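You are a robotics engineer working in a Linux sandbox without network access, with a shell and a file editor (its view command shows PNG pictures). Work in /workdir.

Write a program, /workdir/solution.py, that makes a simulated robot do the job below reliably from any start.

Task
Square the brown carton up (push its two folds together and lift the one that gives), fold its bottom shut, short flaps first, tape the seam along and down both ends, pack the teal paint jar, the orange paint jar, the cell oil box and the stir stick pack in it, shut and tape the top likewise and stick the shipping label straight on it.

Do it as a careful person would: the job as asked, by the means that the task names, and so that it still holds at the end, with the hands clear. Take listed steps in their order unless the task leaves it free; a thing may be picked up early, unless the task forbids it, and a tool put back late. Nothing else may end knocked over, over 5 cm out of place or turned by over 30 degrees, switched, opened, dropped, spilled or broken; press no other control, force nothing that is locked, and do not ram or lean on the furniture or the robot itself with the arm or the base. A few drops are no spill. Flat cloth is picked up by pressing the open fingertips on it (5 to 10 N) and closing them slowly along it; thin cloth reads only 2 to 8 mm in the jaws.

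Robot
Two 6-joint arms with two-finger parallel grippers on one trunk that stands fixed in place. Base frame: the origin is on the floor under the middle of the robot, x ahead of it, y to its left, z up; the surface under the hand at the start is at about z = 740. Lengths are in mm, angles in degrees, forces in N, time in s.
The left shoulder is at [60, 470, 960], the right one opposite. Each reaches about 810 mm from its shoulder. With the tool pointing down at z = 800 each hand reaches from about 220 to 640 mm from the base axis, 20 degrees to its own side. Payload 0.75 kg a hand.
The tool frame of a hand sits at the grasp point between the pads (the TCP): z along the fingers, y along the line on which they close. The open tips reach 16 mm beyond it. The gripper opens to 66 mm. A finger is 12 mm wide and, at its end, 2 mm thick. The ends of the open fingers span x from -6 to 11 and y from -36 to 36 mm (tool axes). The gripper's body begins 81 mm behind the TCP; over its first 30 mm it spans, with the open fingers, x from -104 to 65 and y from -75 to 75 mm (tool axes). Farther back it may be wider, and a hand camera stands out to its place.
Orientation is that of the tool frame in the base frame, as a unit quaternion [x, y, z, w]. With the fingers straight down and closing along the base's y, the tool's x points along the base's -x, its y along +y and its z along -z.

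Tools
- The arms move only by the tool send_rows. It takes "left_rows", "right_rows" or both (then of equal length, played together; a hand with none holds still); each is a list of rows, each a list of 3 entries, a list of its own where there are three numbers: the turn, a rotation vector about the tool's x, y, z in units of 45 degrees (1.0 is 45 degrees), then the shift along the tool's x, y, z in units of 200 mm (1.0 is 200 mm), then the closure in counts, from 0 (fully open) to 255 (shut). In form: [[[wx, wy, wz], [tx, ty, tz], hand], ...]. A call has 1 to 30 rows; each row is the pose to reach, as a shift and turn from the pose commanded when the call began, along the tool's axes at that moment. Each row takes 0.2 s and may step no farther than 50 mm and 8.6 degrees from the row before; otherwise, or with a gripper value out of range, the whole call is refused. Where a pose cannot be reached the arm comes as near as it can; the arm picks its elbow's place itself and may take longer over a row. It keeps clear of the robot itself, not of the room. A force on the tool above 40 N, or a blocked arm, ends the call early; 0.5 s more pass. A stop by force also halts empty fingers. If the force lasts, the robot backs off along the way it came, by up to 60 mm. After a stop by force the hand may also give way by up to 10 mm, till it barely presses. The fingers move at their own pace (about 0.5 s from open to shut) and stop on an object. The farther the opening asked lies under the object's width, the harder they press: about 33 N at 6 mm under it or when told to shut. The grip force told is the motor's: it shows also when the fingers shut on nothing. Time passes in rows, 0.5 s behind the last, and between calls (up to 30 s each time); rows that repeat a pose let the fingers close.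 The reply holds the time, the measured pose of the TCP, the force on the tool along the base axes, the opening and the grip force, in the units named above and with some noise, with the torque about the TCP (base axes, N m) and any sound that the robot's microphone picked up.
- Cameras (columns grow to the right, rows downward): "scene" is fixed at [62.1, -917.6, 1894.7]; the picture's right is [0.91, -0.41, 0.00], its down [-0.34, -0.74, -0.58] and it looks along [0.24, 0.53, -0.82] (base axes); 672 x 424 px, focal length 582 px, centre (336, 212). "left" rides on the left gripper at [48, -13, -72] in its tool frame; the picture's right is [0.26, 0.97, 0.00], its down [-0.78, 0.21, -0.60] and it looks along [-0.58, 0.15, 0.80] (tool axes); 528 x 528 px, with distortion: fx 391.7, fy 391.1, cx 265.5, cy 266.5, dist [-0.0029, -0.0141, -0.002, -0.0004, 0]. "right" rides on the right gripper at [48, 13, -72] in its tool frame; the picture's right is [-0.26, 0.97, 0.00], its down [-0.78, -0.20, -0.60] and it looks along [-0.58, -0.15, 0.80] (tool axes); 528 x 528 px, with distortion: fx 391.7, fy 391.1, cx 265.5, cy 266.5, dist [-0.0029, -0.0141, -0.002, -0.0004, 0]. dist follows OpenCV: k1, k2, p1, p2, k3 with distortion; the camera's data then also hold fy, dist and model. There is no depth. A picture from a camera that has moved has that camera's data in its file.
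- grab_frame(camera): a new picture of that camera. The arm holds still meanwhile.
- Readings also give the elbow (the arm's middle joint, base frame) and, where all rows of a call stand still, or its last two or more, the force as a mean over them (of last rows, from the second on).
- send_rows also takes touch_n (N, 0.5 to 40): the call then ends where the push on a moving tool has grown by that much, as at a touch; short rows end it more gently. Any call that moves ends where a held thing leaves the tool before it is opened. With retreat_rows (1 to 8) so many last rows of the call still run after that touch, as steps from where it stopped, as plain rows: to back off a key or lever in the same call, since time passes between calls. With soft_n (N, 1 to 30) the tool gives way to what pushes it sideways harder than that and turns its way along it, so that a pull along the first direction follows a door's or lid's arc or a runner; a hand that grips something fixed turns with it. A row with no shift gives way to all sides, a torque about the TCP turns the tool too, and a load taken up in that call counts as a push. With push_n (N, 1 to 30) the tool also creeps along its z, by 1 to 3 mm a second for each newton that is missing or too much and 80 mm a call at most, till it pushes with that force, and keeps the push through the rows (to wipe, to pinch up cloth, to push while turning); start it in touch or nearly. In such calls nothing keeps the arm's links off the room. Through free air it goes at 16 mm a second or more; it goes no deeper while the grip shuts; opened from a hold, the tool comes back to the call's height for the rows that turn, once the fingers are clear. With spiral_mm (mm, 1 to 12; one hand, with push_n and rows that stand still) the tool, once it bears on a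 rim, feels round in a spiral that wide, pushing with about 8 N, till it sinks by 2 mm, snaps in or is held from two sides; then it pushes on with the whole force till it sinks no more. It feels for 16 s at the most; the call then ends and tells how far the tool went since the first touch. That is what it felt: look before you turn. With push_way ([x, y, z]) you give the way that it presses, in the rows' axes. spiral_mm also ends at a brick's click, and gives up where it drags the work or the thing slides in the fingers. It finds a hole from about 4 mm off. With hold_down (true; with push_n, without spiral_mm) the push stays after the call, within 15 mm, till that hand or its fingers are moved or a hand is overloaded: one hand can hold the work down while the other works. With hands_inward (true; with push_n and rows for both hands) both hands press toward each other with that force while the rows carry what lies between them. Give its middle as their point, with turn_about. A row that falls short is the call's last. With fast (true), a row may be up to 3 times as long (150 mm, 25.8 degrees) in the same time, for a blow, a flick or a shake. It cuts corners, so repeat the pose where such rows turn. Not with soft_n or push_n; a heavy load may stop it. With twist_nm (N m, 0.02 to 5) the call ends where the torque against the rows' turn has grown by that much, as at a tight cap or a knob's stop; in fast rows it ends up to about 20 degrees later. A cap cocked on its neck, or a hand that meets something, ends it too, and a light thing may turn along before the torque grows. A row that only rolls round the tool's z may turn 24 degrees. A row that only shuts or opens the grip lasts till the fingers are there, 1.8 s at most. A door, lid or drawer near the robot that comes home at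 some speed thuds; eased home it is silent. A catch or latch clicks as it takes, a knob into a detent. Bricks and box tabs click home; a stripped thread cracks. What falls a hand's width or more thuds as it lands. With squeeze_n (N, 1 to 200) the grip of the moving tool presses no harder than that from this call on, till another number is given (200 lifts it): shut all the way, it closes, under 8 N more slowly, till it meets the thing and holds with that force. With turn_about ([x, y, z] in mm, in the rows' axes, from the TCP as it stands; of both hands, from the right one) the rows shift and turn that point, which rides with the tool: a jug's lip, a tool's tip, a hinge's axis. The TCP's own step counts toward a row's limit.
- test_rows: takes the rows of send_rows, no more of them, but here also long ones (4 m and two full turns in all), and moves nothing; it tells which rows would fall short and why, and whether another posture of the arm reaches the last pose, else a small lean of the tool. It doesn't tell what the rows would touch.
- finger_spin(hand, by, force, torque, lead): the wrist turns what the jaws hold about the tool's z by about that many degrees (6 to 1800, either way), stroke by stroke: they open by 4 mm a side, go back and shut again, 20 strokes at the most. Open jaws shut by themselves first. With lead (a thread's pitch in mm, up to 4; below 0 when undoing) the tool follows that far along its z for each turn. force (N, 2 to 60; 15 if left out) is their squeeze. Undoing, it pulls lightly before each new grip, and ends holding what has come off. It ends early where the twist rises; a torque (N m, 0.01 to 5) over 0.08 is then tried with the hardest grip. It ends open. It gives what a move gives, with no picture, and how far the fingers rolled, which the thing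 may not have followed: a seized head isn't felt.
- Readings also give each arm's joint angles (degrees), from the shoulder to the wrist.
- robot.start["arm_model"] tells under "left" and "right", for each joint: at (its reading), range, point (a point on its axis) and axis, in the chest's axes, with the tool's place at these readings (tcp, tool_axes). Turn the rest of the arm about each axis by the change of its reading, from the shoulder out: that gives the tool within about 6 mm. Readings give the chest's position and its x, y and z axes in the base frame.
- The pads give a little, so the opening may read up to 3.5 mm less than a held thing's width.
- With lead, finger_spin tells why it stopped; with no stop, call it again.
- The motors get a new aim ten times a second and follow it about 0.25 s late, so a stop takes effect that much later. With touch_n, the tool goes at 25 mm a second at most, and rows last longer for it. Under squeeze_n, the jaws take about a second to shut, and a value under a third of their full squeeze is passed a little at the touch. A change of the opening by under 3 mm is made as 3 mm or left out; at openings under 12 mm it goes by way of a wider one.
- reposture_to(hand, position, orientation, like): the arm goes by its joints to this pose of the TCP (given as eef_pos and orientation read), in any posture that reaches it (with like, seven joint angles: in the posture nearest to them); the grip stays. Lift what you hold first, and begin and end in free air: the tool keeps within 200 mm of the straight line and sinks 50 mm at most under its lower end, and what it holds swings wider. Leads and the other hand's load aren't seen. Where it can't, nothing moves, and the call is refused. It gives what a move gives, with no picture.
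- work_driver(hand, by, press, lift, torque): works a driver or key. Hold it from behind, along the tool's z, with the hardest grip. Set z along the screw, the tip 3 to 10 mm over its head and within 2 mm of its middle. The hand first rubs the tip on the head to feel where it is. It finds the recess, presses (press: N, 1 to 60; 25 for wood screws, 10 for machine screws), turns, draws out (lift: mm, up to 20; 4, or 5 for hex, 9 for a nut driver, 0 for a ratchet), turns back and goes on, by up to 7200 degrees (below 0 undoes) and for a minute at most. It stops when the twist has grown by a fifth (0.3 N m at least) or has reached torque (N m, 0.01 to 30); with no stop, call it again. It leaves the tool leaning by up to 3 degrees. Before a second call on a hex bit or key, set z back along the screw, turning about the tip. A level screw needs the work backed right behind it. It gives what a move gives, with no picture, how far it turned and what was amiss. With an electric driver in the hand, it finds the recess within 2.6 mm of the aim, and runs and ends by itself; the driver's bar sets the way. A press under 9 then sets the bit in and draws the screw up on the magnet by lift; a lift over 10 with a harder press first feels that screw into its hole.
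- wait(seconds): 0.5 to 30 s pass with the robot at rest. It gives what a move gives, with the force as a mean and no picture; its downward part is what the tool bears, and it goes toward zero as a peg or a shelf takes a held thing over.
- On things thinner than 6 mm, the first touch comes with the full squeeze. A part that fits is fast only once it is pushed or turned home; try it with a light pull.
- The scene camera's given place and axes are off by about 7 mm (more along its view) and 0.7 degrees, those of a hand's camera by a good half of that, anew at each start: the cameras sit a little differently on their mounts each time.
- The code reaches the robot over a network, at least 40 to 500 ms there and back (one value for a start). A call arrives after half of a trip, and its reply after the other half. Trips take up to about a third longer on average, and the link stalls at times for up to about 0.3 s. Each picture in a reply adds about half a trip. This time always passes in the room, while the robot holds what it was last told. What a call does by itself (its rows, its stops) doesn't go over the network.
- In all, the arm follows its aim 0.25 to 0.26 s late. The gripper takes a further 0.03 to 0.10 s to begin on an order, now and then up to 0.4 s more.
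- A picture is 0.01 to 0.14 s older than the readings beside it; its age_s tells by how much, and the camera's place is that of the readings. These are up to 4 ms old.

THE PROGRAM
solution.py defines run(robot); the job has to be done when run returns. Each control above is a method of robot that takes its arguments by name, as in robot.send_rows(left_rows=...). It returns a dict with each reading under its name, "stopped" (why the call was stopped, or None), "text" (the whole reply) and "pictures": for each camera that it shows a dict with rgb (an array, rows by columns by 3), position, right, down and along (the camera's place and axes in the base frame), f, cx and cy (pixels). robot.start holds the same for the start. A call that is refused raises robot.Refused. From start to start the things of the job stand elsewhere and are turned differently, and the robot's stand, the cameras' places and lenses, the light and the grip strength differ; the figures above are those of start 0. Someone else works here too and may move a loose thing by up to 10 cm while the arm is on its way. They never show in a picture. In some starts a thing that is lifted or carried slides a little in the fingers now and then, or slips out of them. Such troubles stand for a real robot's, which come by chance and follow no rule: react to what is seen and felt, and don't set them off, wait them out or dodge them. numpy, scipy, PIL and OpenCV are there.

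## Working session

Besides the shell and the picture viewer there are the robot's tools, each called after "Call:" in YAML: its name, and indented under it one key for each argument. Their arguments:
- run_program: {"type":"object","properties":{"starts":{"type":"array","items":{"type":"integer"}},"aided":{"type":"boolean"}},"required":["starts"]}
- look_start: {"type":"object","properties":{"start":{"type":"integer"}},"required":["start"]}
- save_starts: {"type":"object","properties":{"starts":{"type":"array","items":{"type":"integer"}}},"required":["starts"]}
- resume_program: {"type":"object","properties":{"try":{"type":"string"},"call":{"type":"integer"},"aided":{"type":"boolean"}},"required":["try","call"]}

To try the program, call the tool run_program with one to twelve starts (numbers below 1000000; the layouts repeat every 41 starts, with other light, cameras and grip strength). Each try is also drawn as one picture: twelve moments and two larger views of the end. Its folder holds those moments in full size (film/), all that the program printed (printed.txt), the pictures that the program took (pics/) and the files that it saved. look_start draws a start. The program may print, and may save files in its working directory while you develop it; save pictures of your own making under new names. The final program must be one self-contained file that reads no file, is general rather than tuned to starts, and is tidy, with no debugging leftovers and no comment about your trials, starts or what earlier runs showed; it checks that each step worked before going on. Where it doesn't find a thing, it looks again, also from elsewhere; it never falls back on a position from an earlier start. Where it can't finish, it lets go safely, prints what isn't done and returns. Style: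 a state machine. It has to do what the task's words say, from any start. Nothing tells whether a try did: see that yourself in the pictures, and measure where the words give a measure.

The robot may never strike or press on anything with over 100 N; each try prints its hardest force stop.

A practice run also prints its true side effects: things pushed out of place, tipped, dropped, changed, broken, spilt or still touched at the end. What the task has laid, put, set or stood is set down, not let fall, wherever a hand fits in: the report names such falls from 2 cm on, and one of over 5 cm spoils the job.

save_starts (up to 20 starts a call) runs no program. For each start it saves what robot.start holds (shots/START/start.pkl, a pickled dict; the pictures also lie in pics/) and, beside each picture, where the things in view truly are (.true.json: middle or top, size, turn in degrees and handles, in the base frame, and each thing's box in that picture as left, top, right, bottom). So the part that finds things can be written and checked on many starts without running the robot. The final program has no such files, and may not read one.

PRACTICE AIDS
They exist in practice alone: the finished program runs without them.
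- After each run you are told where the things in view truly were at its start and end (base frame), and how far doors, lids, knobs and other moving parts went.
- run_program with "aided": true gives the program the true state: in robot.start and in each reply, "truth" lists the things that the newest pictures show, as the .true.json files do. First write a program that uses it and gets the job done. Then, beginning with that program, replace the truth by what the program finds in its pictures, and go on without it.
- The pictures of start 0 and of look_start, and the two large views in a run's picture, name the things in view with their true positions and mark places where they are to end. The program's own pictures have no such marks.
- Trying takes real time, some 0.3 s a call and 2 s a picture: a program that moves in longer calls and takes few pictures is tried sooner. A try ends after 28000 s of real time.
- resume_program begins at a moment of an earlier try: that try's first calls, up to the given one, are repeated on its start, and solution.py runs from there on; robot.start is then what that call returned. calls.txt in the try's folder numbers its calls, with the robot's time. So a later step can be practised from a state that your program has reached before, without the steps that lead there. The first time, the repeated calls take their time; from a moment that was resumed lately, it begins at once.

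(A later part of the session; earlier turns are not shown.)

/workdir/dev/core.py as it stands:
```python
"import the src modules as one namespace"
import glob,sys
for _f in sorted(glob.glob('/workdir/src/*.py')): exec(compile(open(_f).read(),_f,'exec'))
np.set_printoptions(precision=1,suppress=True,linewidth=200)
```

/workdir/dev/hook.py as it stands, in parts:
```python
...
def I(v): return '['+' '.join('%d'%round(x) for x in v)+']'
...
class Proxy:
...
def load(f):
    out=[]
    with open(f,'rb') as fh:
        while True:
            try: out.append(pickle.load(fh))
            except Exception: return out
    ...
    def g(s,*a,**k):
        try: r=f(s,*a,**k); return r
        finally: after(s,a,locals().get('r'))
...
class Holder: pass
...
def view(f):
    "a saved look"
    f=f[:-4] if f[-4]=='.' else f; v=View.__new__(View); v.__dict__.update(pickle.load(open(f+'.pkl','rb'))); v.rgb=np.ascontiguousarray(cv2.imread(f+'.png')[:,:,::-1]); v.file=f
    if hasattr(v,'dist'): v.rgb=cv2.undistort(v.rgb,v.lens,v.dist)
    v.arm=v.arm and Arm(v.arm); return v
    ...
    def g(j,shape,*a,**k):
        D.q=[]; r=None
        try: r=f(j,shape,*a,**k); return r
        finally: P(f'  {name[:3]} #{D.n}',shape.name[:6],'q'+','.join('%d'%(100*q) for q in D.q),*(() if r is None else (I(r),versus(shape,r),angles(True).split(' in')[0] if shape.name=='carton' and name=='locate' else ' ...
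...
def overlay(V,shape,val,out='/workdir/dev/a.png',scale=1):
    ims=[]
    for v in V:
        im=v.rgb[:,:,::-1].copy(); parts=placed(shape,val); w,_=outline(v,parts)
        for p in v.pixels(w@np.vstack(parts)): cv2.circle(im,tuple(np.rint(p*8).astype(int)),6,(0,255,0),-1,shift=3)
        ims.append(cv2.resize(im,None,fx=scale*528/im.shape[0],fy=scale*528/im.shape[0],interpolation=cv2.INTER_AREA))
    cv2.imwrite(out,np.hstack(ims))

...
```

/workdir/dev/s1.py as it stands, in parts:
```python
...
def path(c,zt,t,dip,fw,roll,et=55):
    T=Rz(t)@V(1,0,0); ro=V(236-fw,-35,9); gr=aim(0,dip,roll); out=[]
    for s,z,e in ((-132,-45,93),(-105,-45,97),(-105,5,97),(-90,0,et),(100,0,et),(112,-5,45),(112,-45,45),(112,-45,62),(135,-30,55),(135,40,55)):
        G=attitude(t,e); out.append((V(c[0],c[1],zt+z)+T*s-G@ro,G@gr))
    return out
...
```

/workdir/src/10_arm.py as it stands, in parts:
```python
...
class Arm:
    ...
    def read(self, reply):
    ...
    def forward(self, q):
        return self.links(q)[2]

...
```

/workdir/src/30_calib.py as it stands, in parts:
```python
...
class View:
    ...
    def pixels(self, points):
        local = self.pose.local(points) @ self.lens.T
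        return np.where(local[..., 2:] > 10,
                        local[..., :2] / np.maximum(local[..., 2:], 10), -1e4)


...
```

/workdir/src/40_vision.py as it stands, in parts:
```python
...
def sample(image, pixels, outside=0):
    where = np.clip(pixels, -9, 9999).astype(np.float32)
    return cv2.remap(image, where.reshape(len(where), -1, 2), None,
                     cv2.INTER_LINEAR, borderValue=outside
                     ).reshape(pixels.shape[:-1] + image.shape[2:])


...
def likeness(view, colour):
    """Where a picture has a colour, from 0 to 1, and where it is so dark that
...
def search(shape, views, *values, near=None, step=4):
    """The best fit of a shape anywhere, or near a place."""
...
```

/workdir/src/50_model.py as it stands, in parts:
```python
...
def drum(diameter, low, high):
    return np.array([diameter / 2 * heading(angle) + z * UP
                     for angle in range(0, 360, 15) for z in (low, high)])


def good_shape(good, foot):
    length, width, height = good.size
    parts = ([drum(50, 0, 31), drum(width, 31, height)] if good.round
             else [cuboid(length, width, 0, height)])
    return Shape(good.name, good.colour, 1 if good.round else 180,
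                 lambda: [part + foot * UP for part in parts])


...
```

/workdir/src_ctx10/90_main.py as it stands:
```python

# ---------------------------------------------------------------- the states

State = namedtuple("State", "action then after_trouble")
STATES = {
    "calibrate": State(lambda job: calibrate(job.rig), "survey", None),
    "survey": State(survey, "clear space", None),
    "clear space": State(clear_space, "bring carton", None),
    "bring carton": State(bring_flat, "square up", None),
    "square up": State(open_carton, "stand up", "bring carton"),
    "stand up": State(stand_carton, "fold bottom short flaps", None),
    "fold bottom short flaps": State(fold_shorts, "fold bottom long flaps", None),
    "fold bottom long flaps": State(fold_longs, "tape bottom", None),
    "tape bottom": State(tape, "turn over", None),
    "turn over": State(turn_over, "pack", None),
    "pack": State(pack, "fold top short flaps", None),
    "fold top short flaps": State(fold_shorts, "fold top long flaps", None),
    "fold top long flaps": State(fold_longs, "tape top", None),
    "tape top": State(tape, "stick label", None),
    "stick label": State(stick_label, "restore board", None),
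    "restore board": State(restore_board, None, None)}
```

```bash
cd /workdir && cat > /tmp/t.py <<'P'
import sys; sys.path.insert(0,'/workdir/dev')
from hook import *
sh=good_shape(GOODS[1],0)
V=[view('/workdir/runs/123_start110/L561_right.png'),view('/workdir/runs/123_start110/L566_right.png')]
overlay(V,sh,fit(sh,(375,-14,6),V[1:],20,99).values,scale=.7)
a=cv2.imread('/workdir/dev/a.png'); b=np.hstack([cv2.resize((255*likeness(v,ORANGE)[0]).astype(np.uint8),(a.shape[0],)*2) for v in V])
cv2.imwrite('/workdir/dev/a.png',np.vstack([a,cv2.cvtColor(b,8)]))
P
python3 /tmp/t.py; grep -hE "con #[0-9]+ (orange|teal)" runs/12[23]_*/log.txt | awk '{printf "%s %s %s %s; ", substr($3,1,1), ($3=="teal"?$5:$4), $(NF-2),$(NF-1)}'
```

```text
t q62 d[-1 1; t q87 d[0 1; o q86 d[-1 1; o q90 d[0 1; t q61 d[0 1; t q87 d[-3 0; o q88 d[0 0; o q89 d[-2 0; t q60 d[-3 0; t q88 d[-3 0; o q84 d[-2 0; o q90 d[-3 0; t q56 d[-1 0; t q88 d[-2 -1; o q90 d[-1 -1; o q89 d[-2 -2; t q55 d[-1 0; t q77 d[-1 -1; o q77 d[0 -1; o q80 d[0 0; t q76 d[-2 1; t q89 d[-2 0; o q93 d[-1 0; o q90 d[-3 0; t q64 d[0 -1; t q89 d[-1 0; o q86 d[0 -1; o q90 d[-2 0; t q69 d[0 1; t q91 d[0 0; o q89 d[-1 1; o q91 d[0 1; t q71 d[1 1; t q89 d[1 0; o q88 d[-1 0; o q90 d[0 1; t q42 d[4 1; t q63 d[-4 0; o q88 d[-1 0; o q58 d[-5 0; o q59 d[-1 -3; o q57 d[-5 0; t q88 d[-1 2; t q78 d[-1 1; o q93 d[-1 2; o q89 d[-1 0; t q70 d[-4 0; t q86 d[-1 0; o q89 d[-3 0; o q90 d[-1 0; t q72 d[-2 1; t q90 d[-2 0; o q93 d[-3 0; o q91 d[-2 0; t q68 d[-1 0; t q88 d[-3 3; o q88 d[-1 0; o q90 d[-3 2; t q62 d[-1 -1; t q85 d[-3 -1; o q89 d[-1 -1; o q90 d[-2 -1; t q64 d[-2 0; t q87 d[-3 -1; o q90 d[0 -1; o q90 d[-3 -1; t q57 d[-1 -1; t q77 d[-2 1; o q82 d[0 -2; o q83 d[-2 1; 
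```

View /workdir/dev/a.png

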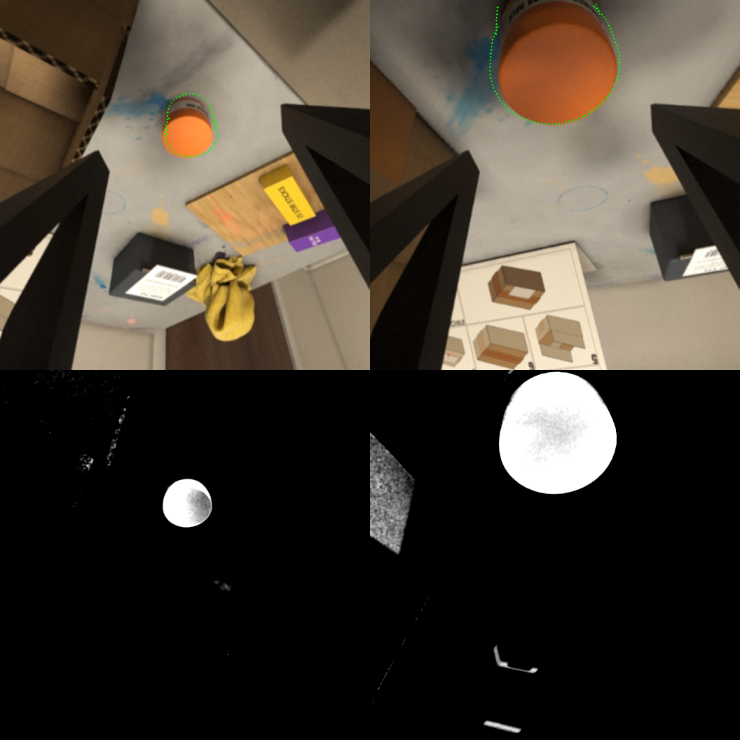

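```bash
cd /workdir && grep -n -i "tip" src/30_calib.py | head; cat > /tmp/t.py <<'P'
import sys,re; sys.path.insert(0,'/workdir/dev')
from hook import *
for r in sorted(glob.glob('/workdir/runs/12[23]_*')):
    L=open(r+'/log.txt').read(); ds=vec(*map(float,re.search(r'shift \[(\S+) (\S+)\]',L).groups())); o=[]
    for m in re.finditer(r'con #(\d+) (orange|teal p) q\d+ \[(\S+) (\S+) \S+\]',L):
        v=view(glob.glob(r+f'/L{int(m[1]):03d}_*.png')[0]); g=GOODS[m[2]=='orange']; t=[t for t in v.truth if t['name']==g.name][0]; foot=t['foot_top_z'][0]-740
        if v.arm.name=='left' and g is GOODS[0]: continue
        sh=Shape('j',g.colour,1,lambda f:[drum(50,f,31+f),drum(54,31+f,42+f)])
        q,x=fit(sh,(float(m[3]),float(m[4]),0,foot),[v],20,99)
        o.append(f"{v.arm.name[0]}{m[2][0]} {I(vec(float(m[3]),float(m[4]))-t['centre'][:2]-ds)}>{I([*(x[:2]-t['centre'][:2]-ds),x[3]-foot])}q{q*100:.0f}")
    print(r[23:],re.search(r'table (\S+)',L)[1],*o[:3])
P
python3 /tmp/t.py
```

```text
109 2.0 rt [0 1]>[0 1 -1]q89 lo [-1 1]>[-2 1 1]q88 ro [0 1]>[0 1 -1]q89
115 0.0 rt [-3 0]>[1 0 -3]q89 lo [0 1]>[0 1 -1]q90 ro [-2 0]>[1 0 -3]q89
116 -1.5 rt [-2 0]>[1 -1 -3]q88 lo [-2 0]>[-2 0 -1]q87 ro [-2 0]>[0 0 -3]q90
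82 -0.8 rt [-2 -1]>[2 -2 -3]q88 lo [0 -1]>[0 -1 -1]q90 ro [-2 -2]>[2 -2 -3]q90
84 -4.5 rt [-1 0]>[3 -1 -4]q89 lo [-1 0]>[2 -1 -4]q90 ro [0 0]>[4 -1 -5]q91
86 -1.5 rt [-2 0]>[2 0 -3]q90 lo [-1 1]>[-1 1 -1]q94 ro [-2 1]>[1 0 -4]q91
87 -1.8 rt [-1 0]>[1 0 -2]q88 lo [1 -1]>[1 0 0]q87 ro [-1 0]>[1 0 -2]q91
92 -2.0
95 2.0 rt [0 0]>[0 0 0]q91 lo [-1 1]>[-1 1 2]q91 ro [1 1]>[1 1 -1]q92
99 5.0
107 3.5 rt [0 1]>[0 0 0]q90 lo [-1 1]>[-2 0 3]q89 ro [0 1]>[0 1 0]q90
110 -2.8 rt [-4 0]>[3 1 -7]q80 lo [-1 0]>[0 1 -4]q89 ro [-5 1]>[4 1 -8]q87
114 3.2 rt [-1 1]>[-1 1 0]q80 lo [-1 2]>[-1 2 1]q94 ro [-1 0]>[0 0 -1]q91
118 -0.5 rt [-1 0]>[2 0 -3]q89 lo [-3 0]>[-2 0 -1]q89 ro [-1 0]>[2 0 -3]q89
85 0.5 rt [-2 0]>[0 0 -3]q91 lo [-4 0]>[-4 0 1]q94 ro [-2 0]>[0 0 -3]q91
88 -2.5 rt [-3 3]>[1 3 -3]q90 lo [-1 0]>[0 0 -2]q89 ro [-3 3]>[1 3 -4]q89
92 -2.2 rt [-3 -1]>[1 0 -4]q90 lo [-2 -1]>[-1 -1 -2]q90 ro [-3 -1]>[1 0 -4]q90
93 -0.5
97 -2.2 rt [-3 -1]>[0 -1 -4]q89 lo [0 -1]>[0 0 0]q91 ro [-3 -1]>[1 -1 -4]q91
99 -3.5 rt [-2 1]>[4 1 -5]q90 lo [0 -2]>[1 -1 -3]q85 ro [-3 1]>[3 1 -5]q90
```

```bash
cd /workdir && sed -n '/^def calibrate/,$p;/^def adjust/,/^def calibrate/p' src/30_calib.py | head -120
```

```text
def adjust(views):
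    """Bundle adjustment: joint offsets and mount errors of the left arm and
    the right arm, then the scene camera's errors; and their uncertainty."""
    arm_spread = [1.3, .4, .3, 2.5, 1.8, 1.8, 2, 2, 5, .4, .4, .4]
    prior = vec(*arm_spread, *arm_spread, 5, 5, 10, .6, .6, .6) ** -2
    parts = [slice(24, 30) if not view.arm else
             slice(0, 12) if view.arm.side < 0 else slice(12, 24)
             for view in views]
    seen_by, point, flat = sightings(views)
    if len(point) < 100:
        raise Trouble("too little to see for the calibration")
    errors, places = np.zeros(30), None
    for scale in (30, 30, 20, 12, 8, 5, 3, 2, 1.5, 1.2, 1, 1, 1, 1):
        twists = np.zeros((len(views), 6, 30))
        for view, part, twist in zip(views, parts, twists):
            view.correct(errors[part])
            twist[:, part] = view.twists()
        eyes = np.array([view.pose.p for view in views])[seen_by]
        axes = np.array([view.pose.R for view in views])[seen_by]
        if places is None:
            rays = np.einsum("nij,nj->ni", axes, np.c_[flat, np.ones(len(flat))])
            rays /= norm(rays, axis=1, keepdims=True)
            across = np.eye(3) - rays[:, :, None] * rays[:, None]
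            places = np.linalg.solve(
                sum_by(point, across) + 1e-7 * np.eye(3),
                sum_by(point, across @ eyes[:, :, None]))[:, :, 0]
        sight = places[point] - eyes
        local = np.einsum("nji,nj->ni", axes, sight)
        depth = np.maximum(local[:, 2:], 20)
        miss = (local[:, :2] / depth - flat) * 390
        root = (local[:, 2] > 20) * (
            1 + (norm(miss, axis=1) / scale) ** 2) ** -.75
        by_place = np.concatenate(
            [np.tile(np.eye(2), (len(flat), 1, 1)),
             -(local[:, :2] / depth)[:, :, None]], 2
        ) @ axes.transpose(0, 2, 1) * (390 * root / depth[:, 0])[:, None, None]
        by_error = np.concatenate(
            [-by_place, np.cross(by_place, sight[:, None])], 2) @ twists[seen_by]
        both = np.concatenate([by_error, (miss * root[:, None])[:, :, None]], 2)
        mixed = sum_by(point, by_place.transpose(0, 2, 1) @ both)
        moved = np.linalg.solve(sum_by(
            point, by_place.transpose(0, 2, 1) @ by_place) + 1e-5 * np.eye(3),
            mixed)
        normal = (np.tensordot(both, both, ([0, 1], [0, 1]))
                  - np.tensordot(mixed, moved, ([0, 1], [0, 1])))
        covariance = np.linalg.inv(normal[:30, :30] + np.diag(prior))
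        step = -covariance @ (normal[:30, 30] + prior * errors)
        errors = errors + step
        places = places - np.clip(moved @ np.r_[step, 1], -60, 60)
    return errors, np.sqrt(covariance.diagonal()), np.mean(root > .5), places


PARK = vec(0, -25, 105, 0, 75, 0)
SURVEY = {
    "left": [(40, 20, 75, -10, 75, -15), (30, 30, 70, 15, 70, -45),
             (60, 10, 80, -20, 75, -35), (65, 20, 65, 0, 95, -10),
             (75, 30, 75, -30, 75, -25), (55, 0, 95, 10, 85, 25),
             (55, -5, 110, -20, 60, 5), (40, 50, 50, 55, 70, 15),
             (60, 45, 45, -5, 85, 70), (60, 40, 35, -5, 90, -10),
             (55, 30, 40, -10, 90, -80), (70, 30, 90, -85, 30, -145),
             (80, 5, 105, -70, 45, -135), (50, 10, 105, 85, 25, 35),
             (55, 25, 80, -25, 20, 150)],
    "right": [(20, -5, 130, 25, 25, 50), (35, -15, 115, 15, 65, -5),
              (45, 10, 100, -10, 60, -50), (5, 15, 85, 0, 80, -105),
              (-25, -10, 105, 0, 85, -110), (5, -40, 140, 15, 60, -85),
              (-5, -40, 160, 5, 25, -95), (50, -10, 140, 90, 15, 25),
              (15, -30, 145, 15, 20, 115), (55, 15, 100, -20, 60, 145),
              (40, 5, 95, -5, 70, 130), (60, 15, 75, 5, 70, 95),
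              (35, 20, 80, -5, 40, 130), (35, 20, 70, -5, 85, 45),
              (80, -35, 150, -65, 60, -40)]}


def calibrate(rig):
def calibrate(rig):
    """Find the joints' offsets and the cameras' colour casts from pictures in
    many postures."""
    for arm in rig.arms:
        rig.anchor(arm)
    unparked = rig.look()
    rig.swing(PARK, PARK)
    views = [max(unparked, rig.look(), key=lambda view: table_shown(view).mean())]
    for arm in rig.arms:
        for posture in SURVEY[arm.name]:
            rig.swing(**{arm.name: vec(*posture)})
            views.append(rig.look(arm))
        rig.swing(**{arm.name: PARK})
    errors, doubt, agreeing, places = adjust(views)
    require(agreeing > .5 and doubt[[0, 3, 4, 12, 15, 16]].max() < .25,
            "the calibration is not sure enough")
    rig.scene_error = errors[24:]
    for arm, own in zip(rig.arms, errors[:24].reshape(2, 12)):
        arm.goal = arm.goal + own[:6] - arm.offset
        arm.offset, arm.mount_error = own[:6], own[6:]
    rig.greys = {arm: table_colour([view for view in views if view.arm is arm])
                 for arm in (None, *rig.arms)}
    rig.wait()
```

```bash
cd /workdir && sed -n '/^class View/,/^def sum_by/p' src/30_calib.py | head -64; cat > /tmp/tips.py <<'P'
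import sys,re; sys.path.insert(0,'/workdir/dev')
from hook import *
def corners(V):
    v=V[0]; light=np.max([x.rgb.max(2) for x in V],0).astype(np.float32)
    tool=v.arm.forward(v.arms[v.arm.side>0][0]); out=[]
    for side in(-1,1):
        x,y=np.mgrid[-12:12:.1,27:41:.1]
        pts=tool.at(np.stack([x,side*y,16+0*x],-1)); im=sample(light,v.pixels(pts)); dark=im<(im.min()+np.percentile(im,90))/2
        sc=np.where(dark,x+y,99); k=np.unravel_index(sc.argmin(),sc.shape); out.append((x[k],side*y[k]))
    return vec(*out),light
if __name__=='__main__':
  for r in sorted(glob.glob('/workdir/runs/12[23]_*')):
    L=open(r+'/log.txt').read(); n0=int(re.search(r'== survey @(\d+)',L)[1]); o=[]
    for h in('left','right'):
        F=[f for f in sorted(glob.glob(r+f'/L???_{h}.png')) if int(f.split('/L')[1][:3])>n0][:30]
        V=[v for v in map(view,F) if v.arms[h=='right'][1]>65]; c,light=corners(V)
        j=pickle.loads(load(r+'/states.bin')[60][2])[0]
        o.append(f"x{c[:,0].mean():.1f} y{c[:,1].mean():.1f} gap{c[1,1]-c[0,1]:.1f} m{I(getattr(j,h).mount_error[:3])}")
    print(r[23:],re.search(r'table (\S+)',L)[1],' | '.join(o))
  cv2.imwrite('/workdir/dev/a.png',light)
P
python3 /tmp/tips.py
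```

```text
class View:
    """A picture with its camera's pose (x right, y down, z along)."""

    def __init__(self, picture, arm):
        self.arm = arm
        self.lens = np.array([[picture["f"], 0, picture["cx"]],
                              [0, picture.get("fy", picture["f"]),
                               picture["cy"]], [0, 0, 1]])
        self.rgb = cv2.undistort(
            np.ascontiguousarray(picture["rgb"], np.uint8), self.lens,
            np.array(picture.get("dist", np.zeros(5)), float))
        self.grey = None                # how this camera shows the table
        self.pose = self.mount = camera_pose(picture)
        if arm:
            self.mount = arm.mount
            self.raw = arm.nearby(arm.q - arm.offset,
                                  self.pose.then(arm.mount.inverse()))

    def correct(self, errors):
        """Set the pose for the joints' offsets and the mount's errors."""
        shift, tilt = errors[-6:-3], errors[-3:]
        self.pose = self.mount.then(Pose(shift, turn(tilt)))
        if self.arm:
            self.q = self.raw + errors[:6]
            self.tool = self.arm.forward(self.q)
            self.pose = self.tool.then(self.pose)

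    def twists(self):
        """The camera's shift (mm) and turn (rad) per unit of each error."""
        by_mount = np.kron(np.diag([1, np.radians(1)]), self.pose.R)
        if not self.arm:
            return by_mount
        by_joint = self.arm.jacobian(self.q, self.pose.p) * np.radians(
            np.repeat([1000, 1], 3))[:, None]
        return np.c_[by_joint, by_mount]

    def flat(self, pixels):
        """Picture coordinates at unit depth."""
        return (np.array(pixels) - self.lens[:2, 2]) / self.lens.diagonal()[:2]

    def rays(self, flat):
        rays = np.c_[flat, np.ones(len(flat))] @ self.pose.R.T
        return rays / norm(rays, axis=1, keepdims=True)

    def pixels(self, points):
        local = self.pose.local(points) @ self.lens.T
        return np.where(local[..., 2:] > 10,
                        local[..., :2] / np.maximum(local[..., 2:], 10), -1e4)


def features(view):
    """Distinct spots of a picture, apart from the fingers."""
    mask = np.full(view.rgb.shape[:2], 255, np.uint8)
    if view.arm:
        for finger in ([(0, 220), (170, 135), (185, 200), (15, 528), (0, 528)],
                       [(360, 195), (415, 185), (528, 255), (528, 528),
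                        (425, 528)]):
            cv2.fillPoly(mask, [np.array(finger)], 0)
        mask = np.ascontiguousarray(mask[:, ::-view.arm.side])
    spots, looks = cv2.SIFT_create(1000, contrastThreshold=.02).detectAndCompute(
        cv2.cvtColor(view.rgb, cv2.COLOR_RGB2GRAY), mask)
    if len(spots) < 8:
        return np.zeros((0, 2)), np.zeros((0, 128), np.float32)
    return (view.flat([spot.pt for spot in spots]),
109 2.0 x-12.0 y0.9 gap76.7 m[1 -2 0] | x-11.9 y-1.4 gap75.9 m[0 -3 1]
115 0.0 x-11.9 y1.4 gap76.0 m[0 -3 -2] | x-12.0 y-0.9 gap75.7 m[1 -1 -10]
116 -1.5 x-12.0 y1.3 gap77.0 m[2 2 0] | x-11.8 y-1.9 gap77.9 m[4 0 1]
82 -0.8 x-12.0 y1.0 gap77.5 m[2 0 3] | x-11.9 y-1.4 gap75.3 m[3 0 -1]
84 -4.5 x-11.9 y0.8 gap77.4 m[3 1 5] | x-12.0 y-2.1 gap75.0 m[2 -5 5]
86 -1.5 x-12.0 y1.7 gap77.4 m[1 5 -1] | x-12.0 y-1.2 gap76.1 m[1 1 -2]
87 -1.8 x-11.9 y1.2 gap75.8 m[1 2 -11] | x-12.0 y-1.7 gap77.9 m[0 -4 2]
92 -2.0 x-11.9 y1.8 gap76.9 m[-2 -3 -7] | x-12.0 y-1.3 gap75.6 m[-2 -3 -2]
95 2.0 x-12.0 y1.9 gap75.9 m[-1 0 -16] | x-12.0 y-1.7 gap76.4 m[2 3 8]
99 5.0 x-12.0 y1.8 gap77.2 m[-2 0 -1] | x-12.0 y-2.4 gap76.0 m[4 1 -4]
107 3.5 x-12.0 y1.7 gap77.4 m[-2 0 8] | x-12.0 y-1.6 gap76.3 m[-1 -3 -1]
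110 -2.8 x-12.0 y1.7 gap77.0 m[1 4 -7] | x-12.0 y-1.9 gap76.5 m[-1 0 1]
114 3.2 x-11.9 y1.8 gap76.5 m[-2 -3 -2] | x-12.0 y-1.7 gap75.9 m[-2 0 -6]
118 -0.5 x-12.0 y1.4 gap77.7 m[2 1 0] | x-11.8 y-1.8 gap78.1 m[5 0 3]
85 0.5 x-12.0 y1.1 gap77.5 m[2 -2 6] | x-11.5 y-2.0 gap77.8 m[4 4 8]
88 -2.5 x-12.0 y1.2 gap77.1 m[1 0 2] | x-12.0 y-1.1 gap76.6 m[0 1 -5]
92 -2.2 x-12.0 y1.7 gap76.8 m[-2 -3 -7] | x-12.0 y-1.3 gap76.1 m[-2 -2 -2]
93 -0.5 x-12.0 y1.5 gap77.2 m[0 -4 2] | x-12.0 y-1.8 gap77.1 m[2 0 1]
97 -2.2 x-12.0 y0.8 gap76.1 m[4 -3 -5] | x-12.0 y-1.4 gap76.7 m[0 2 5]
99 -3.5 x-12.0 y1.7 gap77.2 m[-2 -1 -1] | x-11.9 y-1.6 gap75.6 m[4 1 -4][ WARN:0@12.120] global loadsave.cpp:1063 imwrite_ Unsupported depth image for selected encoder is fallbacked to CV_8U.
```

```bash
cd /workdir && ls && wc -l src/*.py && cat dev/build.sh && cat dev/exp.py && cat solution.py
```

```text
dev
pics
runs
shots
solution.py
src
src_ctx10
src_ctx11
src_ctx12
src_ctx13
src_ctx9
start0
  135 src/00_head.py
  184 src/10_arm.py
  181 src/20_rig.py
   73 src/25_route.py
  224 src/30_calib.py
  215 src/40_vision.py
  114 src/50_model.py
  170 src/65_job.py
  176 src/68_room.py
  179 src/70_erect.py
  190 src/72_flaps.py
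  171 src/74_tape.py
  190 src/76_pack.py
  111 src/78_label.py
   76 src/90_main.py
 2389 total
#!/bin/bash
# build.sh final|dev
cd /workdir
if [ "$1" = final ]; then python3 - <<'P'
import glob
open('/workdir/solution.py','w').write('\n\n\n'.join(open(f).read().strip('\n') for f in sorted(glob.glob('/workdir/src/*.py')))+'\n')
P
python3 -m pyflakes solution.py 2>/dev/null; python3 -c "import solution"; wc solution.py; else cp dev/stub.py solution.py; fi
from hook import *
FIRST=None; LAST=None
def run(robot):
    j=begin(robot); D.top=True; D.tries=3
    steps(j,FIRST or getattr(j,'state','calibrate'),LAST)
import sys,traceback; sys.path.insert(0,'/workdir/dev')
import exp
def run(robot):
    try: exp.run(robot)
    except Exception as e: exp.P('FAILED',exp.D.n,repr(e)[:300],[(f.filename.split('/')[-1],f.lineno) for f in traceback.extract_tb(e.__traceback__) if 'hook' not in f.filename][1:])
```

```bash
cd /workdir && cat src/76_pack.py src/90_main.py
```

```text
# ---------------------------------------------------------------- packing

def roll_over(job):
    """Carry the carton to its stand between the fingertips of both hands, which
    press on its end walls, and roll it over there."""
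    place_box(job, spot_for(job), 40, 10)
    rig, left, right, box = job.rig, job.left, job.right, job.box
    place = stand_for(job, ON_BOTTOM, job.turn_y)
    depth, gap, seam = 69, 44, place.seam
    steep, flat = 64, 11        # in between, the tips' corners do not grip
    start = box.at(0, 0, -depth)
    low, high, end = (vec(*place.centre[:2], z)
                      for z in (start[2], TABLE + 155, TABLE + depth))

    def hand(arm, twist, centre, seam, dip, roll=0, out=0):
        az = seam if arm is right else seam + 180
        middle = centre - (HALF_LONG - 1 + out) * heading(az)
        level = tips_at(middle, aim(az, 0, twist + arm.side * roll))
        return level.turned(aim(az, dip) @ aim(az, 0).T,
                            middle + (gap / 2 + 1) * UP)

    def course(sense):
        return ([(start + up * UP, box.seam, steep, 0, 16) for up in (70, 0)]
                + [(start + up * UP, box.seam, steep) for up in (0, 14)]
                + [((start + low) / 2 + 14 * UP, (box.seam + seam) / 2, steep),
                   (low + 10 * UP, seam, 55), (low, seam, 45), (low, seam, flat)]
                + [(high, seam, 0, sense * roll) for roll in (0, 60, 120, 180)]
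                + [(end + up * UP, seam, flat, 180) for up in (12, -2)])

    def easiest(arm, sense):
        return max([(margin, twist) for twist in (90, -90)
                    for margin, _ in branches(arm, [
                        hand(arm, twist, *key) for key in course(sense)])],
                   default=(-1, 90))

    rated = {sense: [easiest(arm, sense) for arm in rig.arms]
             for sense in (1, -1)}
    sense = max(rated, key=lambda sense: min(rated[sense]))
    keys = course(sense)

    def both(*keys):
        return [[hand(arm, twist, *key) for key in keys]
                for arm, (_, twist) in zip(rig.arms, rated[sense])]

    def squeeze(key, force=10, mm=12):
        inward = force * heading(key[1])
        rig.move(*both(key), relax=False, push={left: -inward, right: inward},
                 mm=mm, deg=5)
        require(norm(left.pose.p - right.pose.p)
                > norm(left.target.p - right.target.p) - 13,
                "the carton slipped from between the hands")

    left.grip = right.grip = closure(gap)
    for arm, poses in zip(rig.arms, both(*keys)):
        job.enter(arm, poses)
    job.confirm_box(left, right)
    rig.move(*both(keys[1]), mm=20)
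    rig.settle(left, right)
    squeeze(keys[2], force=3, mm=5)
    for key in keys[2:-2]:
        squeeze(key)
    job.flaps = ALL_UP
    job.stands(place)
    for key in keys[-2:]:
        squeeze(key)
    rig.move(*both((end, seam, flat, 180, 8)), mm=5)
    rig.move(*both((end + 40 * UP, seam, 20, 180, 14),
                   (end + 130 * UP, seam, 25, 180, 35)))


def turn_over(job):
    if job.box.top == ON_FLAPS:
        roll_over(job)
    require(max(job.find_box()) < 20, "the carton does not stand open")


def holding(good, foot, depth, axes):
    """The pose with the fingertips so deep below the top of a good."""
    middle = foot + (good.size[2] - depth / 2) * UP
    return tips_at(middle - depth / 2 * axes[:, 2] / axes[2, 2], axes)


def sides(good, thing):
    """The azimuths in which the fingers can point to take a good."""
    if good.round:
        return range(5, 360, 30)
    return azimuth(thing.R[:, 0]) + vec(0, 180)


def pick(job, arm, good, foot, ways):
    """Take a good that stands so high. ways(its pose) gives the options, each
    a list of poses from above the grasp on; the chosen one is returned."""
    rig, shape = job.rig, good_shape(good, foot)
    thing = frame(job.find_again(shape, arm, distance=300), foot)
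    arm.grip = closure(good.size[1] + 18)
    poses, above = job.enter(arm, *ways(thing))[1:], arm.goal
    rig.reach(arm, poses[0].raised(45), mm=20)
    seen = frame(job.confirm(shape, arm, within=8), foot)
    poses[0] = poses[0].shifted(seen.p - thing.p)
    require(rig.track(**{arm.name: [poses[0].raised(up) for up in (28, 14, 0)]},
                      limit=20), f"the fingers met the {good.name}")
    job.grasp(arm, above, squeeze_n=14)
    check_grip(arm, good.name, good.size[1])
    arm.carry(1, outline=[(x * good.size[0], 0, 45) for x in (-.5, .5)])
    return poses


def bring(job, arm, good, way, mm=20):
    job.rig.go(arm, way, mm=mm)
    check_grip(arm, good.name, good.size[1])


def release(job, arm, good, place):
    rig = job.rig
    bring(job, arm, good, place.raised(22), mm=12)
    rig.settle(arm)
    rig.track(**{arm.name: [place.raised(10)]})
    rig.go(arm, place, mm=5, relax=False)
    arm.carry()
    del job.taken[arm]
    rig.grip(arm, closure(good.size[1] + 9), squeeze_n=200)
    rig.go(arm, place.raised(30), mm=10, relax=False)


def crowding(job, good, box):
    """How much room the hand lacks between a good and the carton."""
    return max(0, RELAY - (frame(job.seen[good.name]).p - box.centre) @ box.along)


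def pass_on(job, good):
    """The left hand sets a good down beside the carton."""
    left, box = job.left, job.box
    relay = box.at(RELAY, 0, TABLE - box.top)
    on_board = np.abs(frame(job.seen[BOARD.name]).local(
        frame(job.seen[good.name]).p)).max() < 100

    def ways(thing):
        require(crowding(job, good, box) < 20,
                f"the {good.name} is too close to the carton")
        return [[grasp.raised(90), grasp, grasp.raised(55), put.raised(63), put]
                for dip in (80, 70, 90, 60) for roll in (0, 180)
                for az in sides(good, thing)
                for grasp in [holding(good, thing.p, 20, aim(az, dip, roll))]
                for put in [holding(good, relay, 20, box.aim(-90, dip, roll))]]

    poses = pick(job, left, good, BOARD_TOP * on_board, ways)
    bring(job, left, good, poses[1], mm=12)
    bring(job, left, good, poses[2])
    release(job, left, good, poses[3])
    job.seen[good.name] = vec(*relay[:2], box.seam - 90)
    job.rig.go(left, poses[3].shifted(40 * box.along + 110 * UP))
    job.park(left)


def stow(job, good):
    """The right hand puts a good from beside the carton into it."""
    right, box = job.right, job.box
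    s, n, height = good.place
    lean = turn(max(0, s / 3) * box.across)
    put = holding(good, box.at(s, n, TABLE + height - box.top), 9,
                  lean @ box.aim(good.facing, good.dip))
    over = put.shifted((200 - height) * UP - (s * box.along + n * box.across) / 3)

    def ways(thing):
        az = min(sides(good, thing),
                 key=lambda az: abs(wrap(az - box.seam + 90)))
        grasp = holding(good, thing.p + good.ahead * heading(az), 9,
                        aim(az, good.dip))
        lifted = grasp.raised(200)
        between = Pose((lifted.p + over.p) / 2,
                       box.aim(good.facing / 2 - 45, good.dip))
        return [[lifted, grasp, lifted, between, over, put.raised(75), put]]

    poses = pick(job, right, good, 0, ways)
    bring(job, right, good, poses[0].raised(20), mm=8)
    bring(job, right, good, poses[1:4])
    bring(job, right, good, poses[4], mm=14)
    release(job, right, good, put)
    job.rig.go(right, over)


def pack(job, good):
    stand = stand_for(job, ON_BOTTOM)
    x, y, top = stand.at(-crowding(job, good, stand), 0, 0)
    place_box(job, Box(x, y, stand.seam, top), 18, 12)
    pass_on(job, good)
    stow(job, good)



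# ---------------------------------------------------------------- the states

def let_go(job):
    """Put back what the hands hold and take them clear of the work."""
    rig = job.rig
    job.taken = {arm: taken for arm, taken in job.taken.items()
                 if arm.gap > taken.gap / 2 - 2}
    for arm in rig.arms:
        if arm not in job.taken:
            arm.carry()
            with suppress(Trouble):
                rig.grip(arm, closure(arm.gap + 12), relax=True, squeeze_n=200)
    for arm in (job.right, job.left):
        steep = arm.target.R[2, 2] < -.8
        with suppress(Trouble):
            if arm.tips[2] < TABLE + 270 and not steep:
                rig.go(arm, arm.target.backed(45), mm=15)
        with suppress(Trouble):
            while headroom(arm, arm.goal, job.heaps) < 10:
                rig.go(arm, arm.target.raised(50), mm=15)
        with suppress(Trouble):
            if arm in job.taken:
                job.put_back(arm)
            job.park(arm)


# What a state does, the next state, and the state to go on from after trouble.
State = namedtuple("State", "action then retry", defaults=[None])
STATES = {
    "calibrate": State(lambda job: calibrate(job.rig), "survey"),
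    "survey": State(survey, "clear space"),
    "clear space": State(clear_space, "bring carton"),
    "bring carton": State(bring_flat, "square up"),
    "square up": State(open_carton, "stand up", "bring carton"),
    "stand up": State(stand_carton, "fold bottom short flaps"),
    "fold bottom short flaps": State(fold_shorts, "fold bottom long flaps"),
    "fold bottom long flaps": State(fold_longs, "tape bottom"),
    "tape bottom": State(tape, "turn over"),
    "turn over": State(turn_over, "pack teal jar"),
    "pack teal jar": State(partial(pack, good=GOODS[0]), "pack orange jar"),
    "pack orange jar": State(partial(pack, good=GOODS[1]), "pack cell oil"),
    "pack cell oil": State(partial(pack, good=GOODS[2]), "pack stir sticks"),
    "pack stir sticks": State(partial(pack, good=GOODS[3]), "fold top short flaps"),
    "fold top short flaps": State(fold_shorts, "fold top long flaps"),
    "fold top long flaps": State(fold_longs, "tape top"),
    "tape top": State(tape, "stick label"),
    "stick label": State(stick_label, "press label"),
    "press label": State(press_label, "restore board"),
    "restore board": State(restore_board, None)}
ATTEMPTS = 4


def step(job, name, troubles):
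    """Work one state. Returns the next one, or None at the end."""
    state, job.failures = STATES[name], troubles[name]
    try:
        state.action(job)
        return state.then
    except Trouble as trouble:
        print(f"{name}: {trouble}")
    troubles[name] += 1
    if troubles[name] < ATTEMPTS:
        let_go(job)
        return state.retry or name
    print("not done:", ", ".join(list(STATES)[list(STATES).index(name):]))
    return None


def run(robot):
    job, troubles = Job(robot), Counter()
    name = "calibrate"
    while name:
        name = step(job, name, troubles)
    let_go(job)
```

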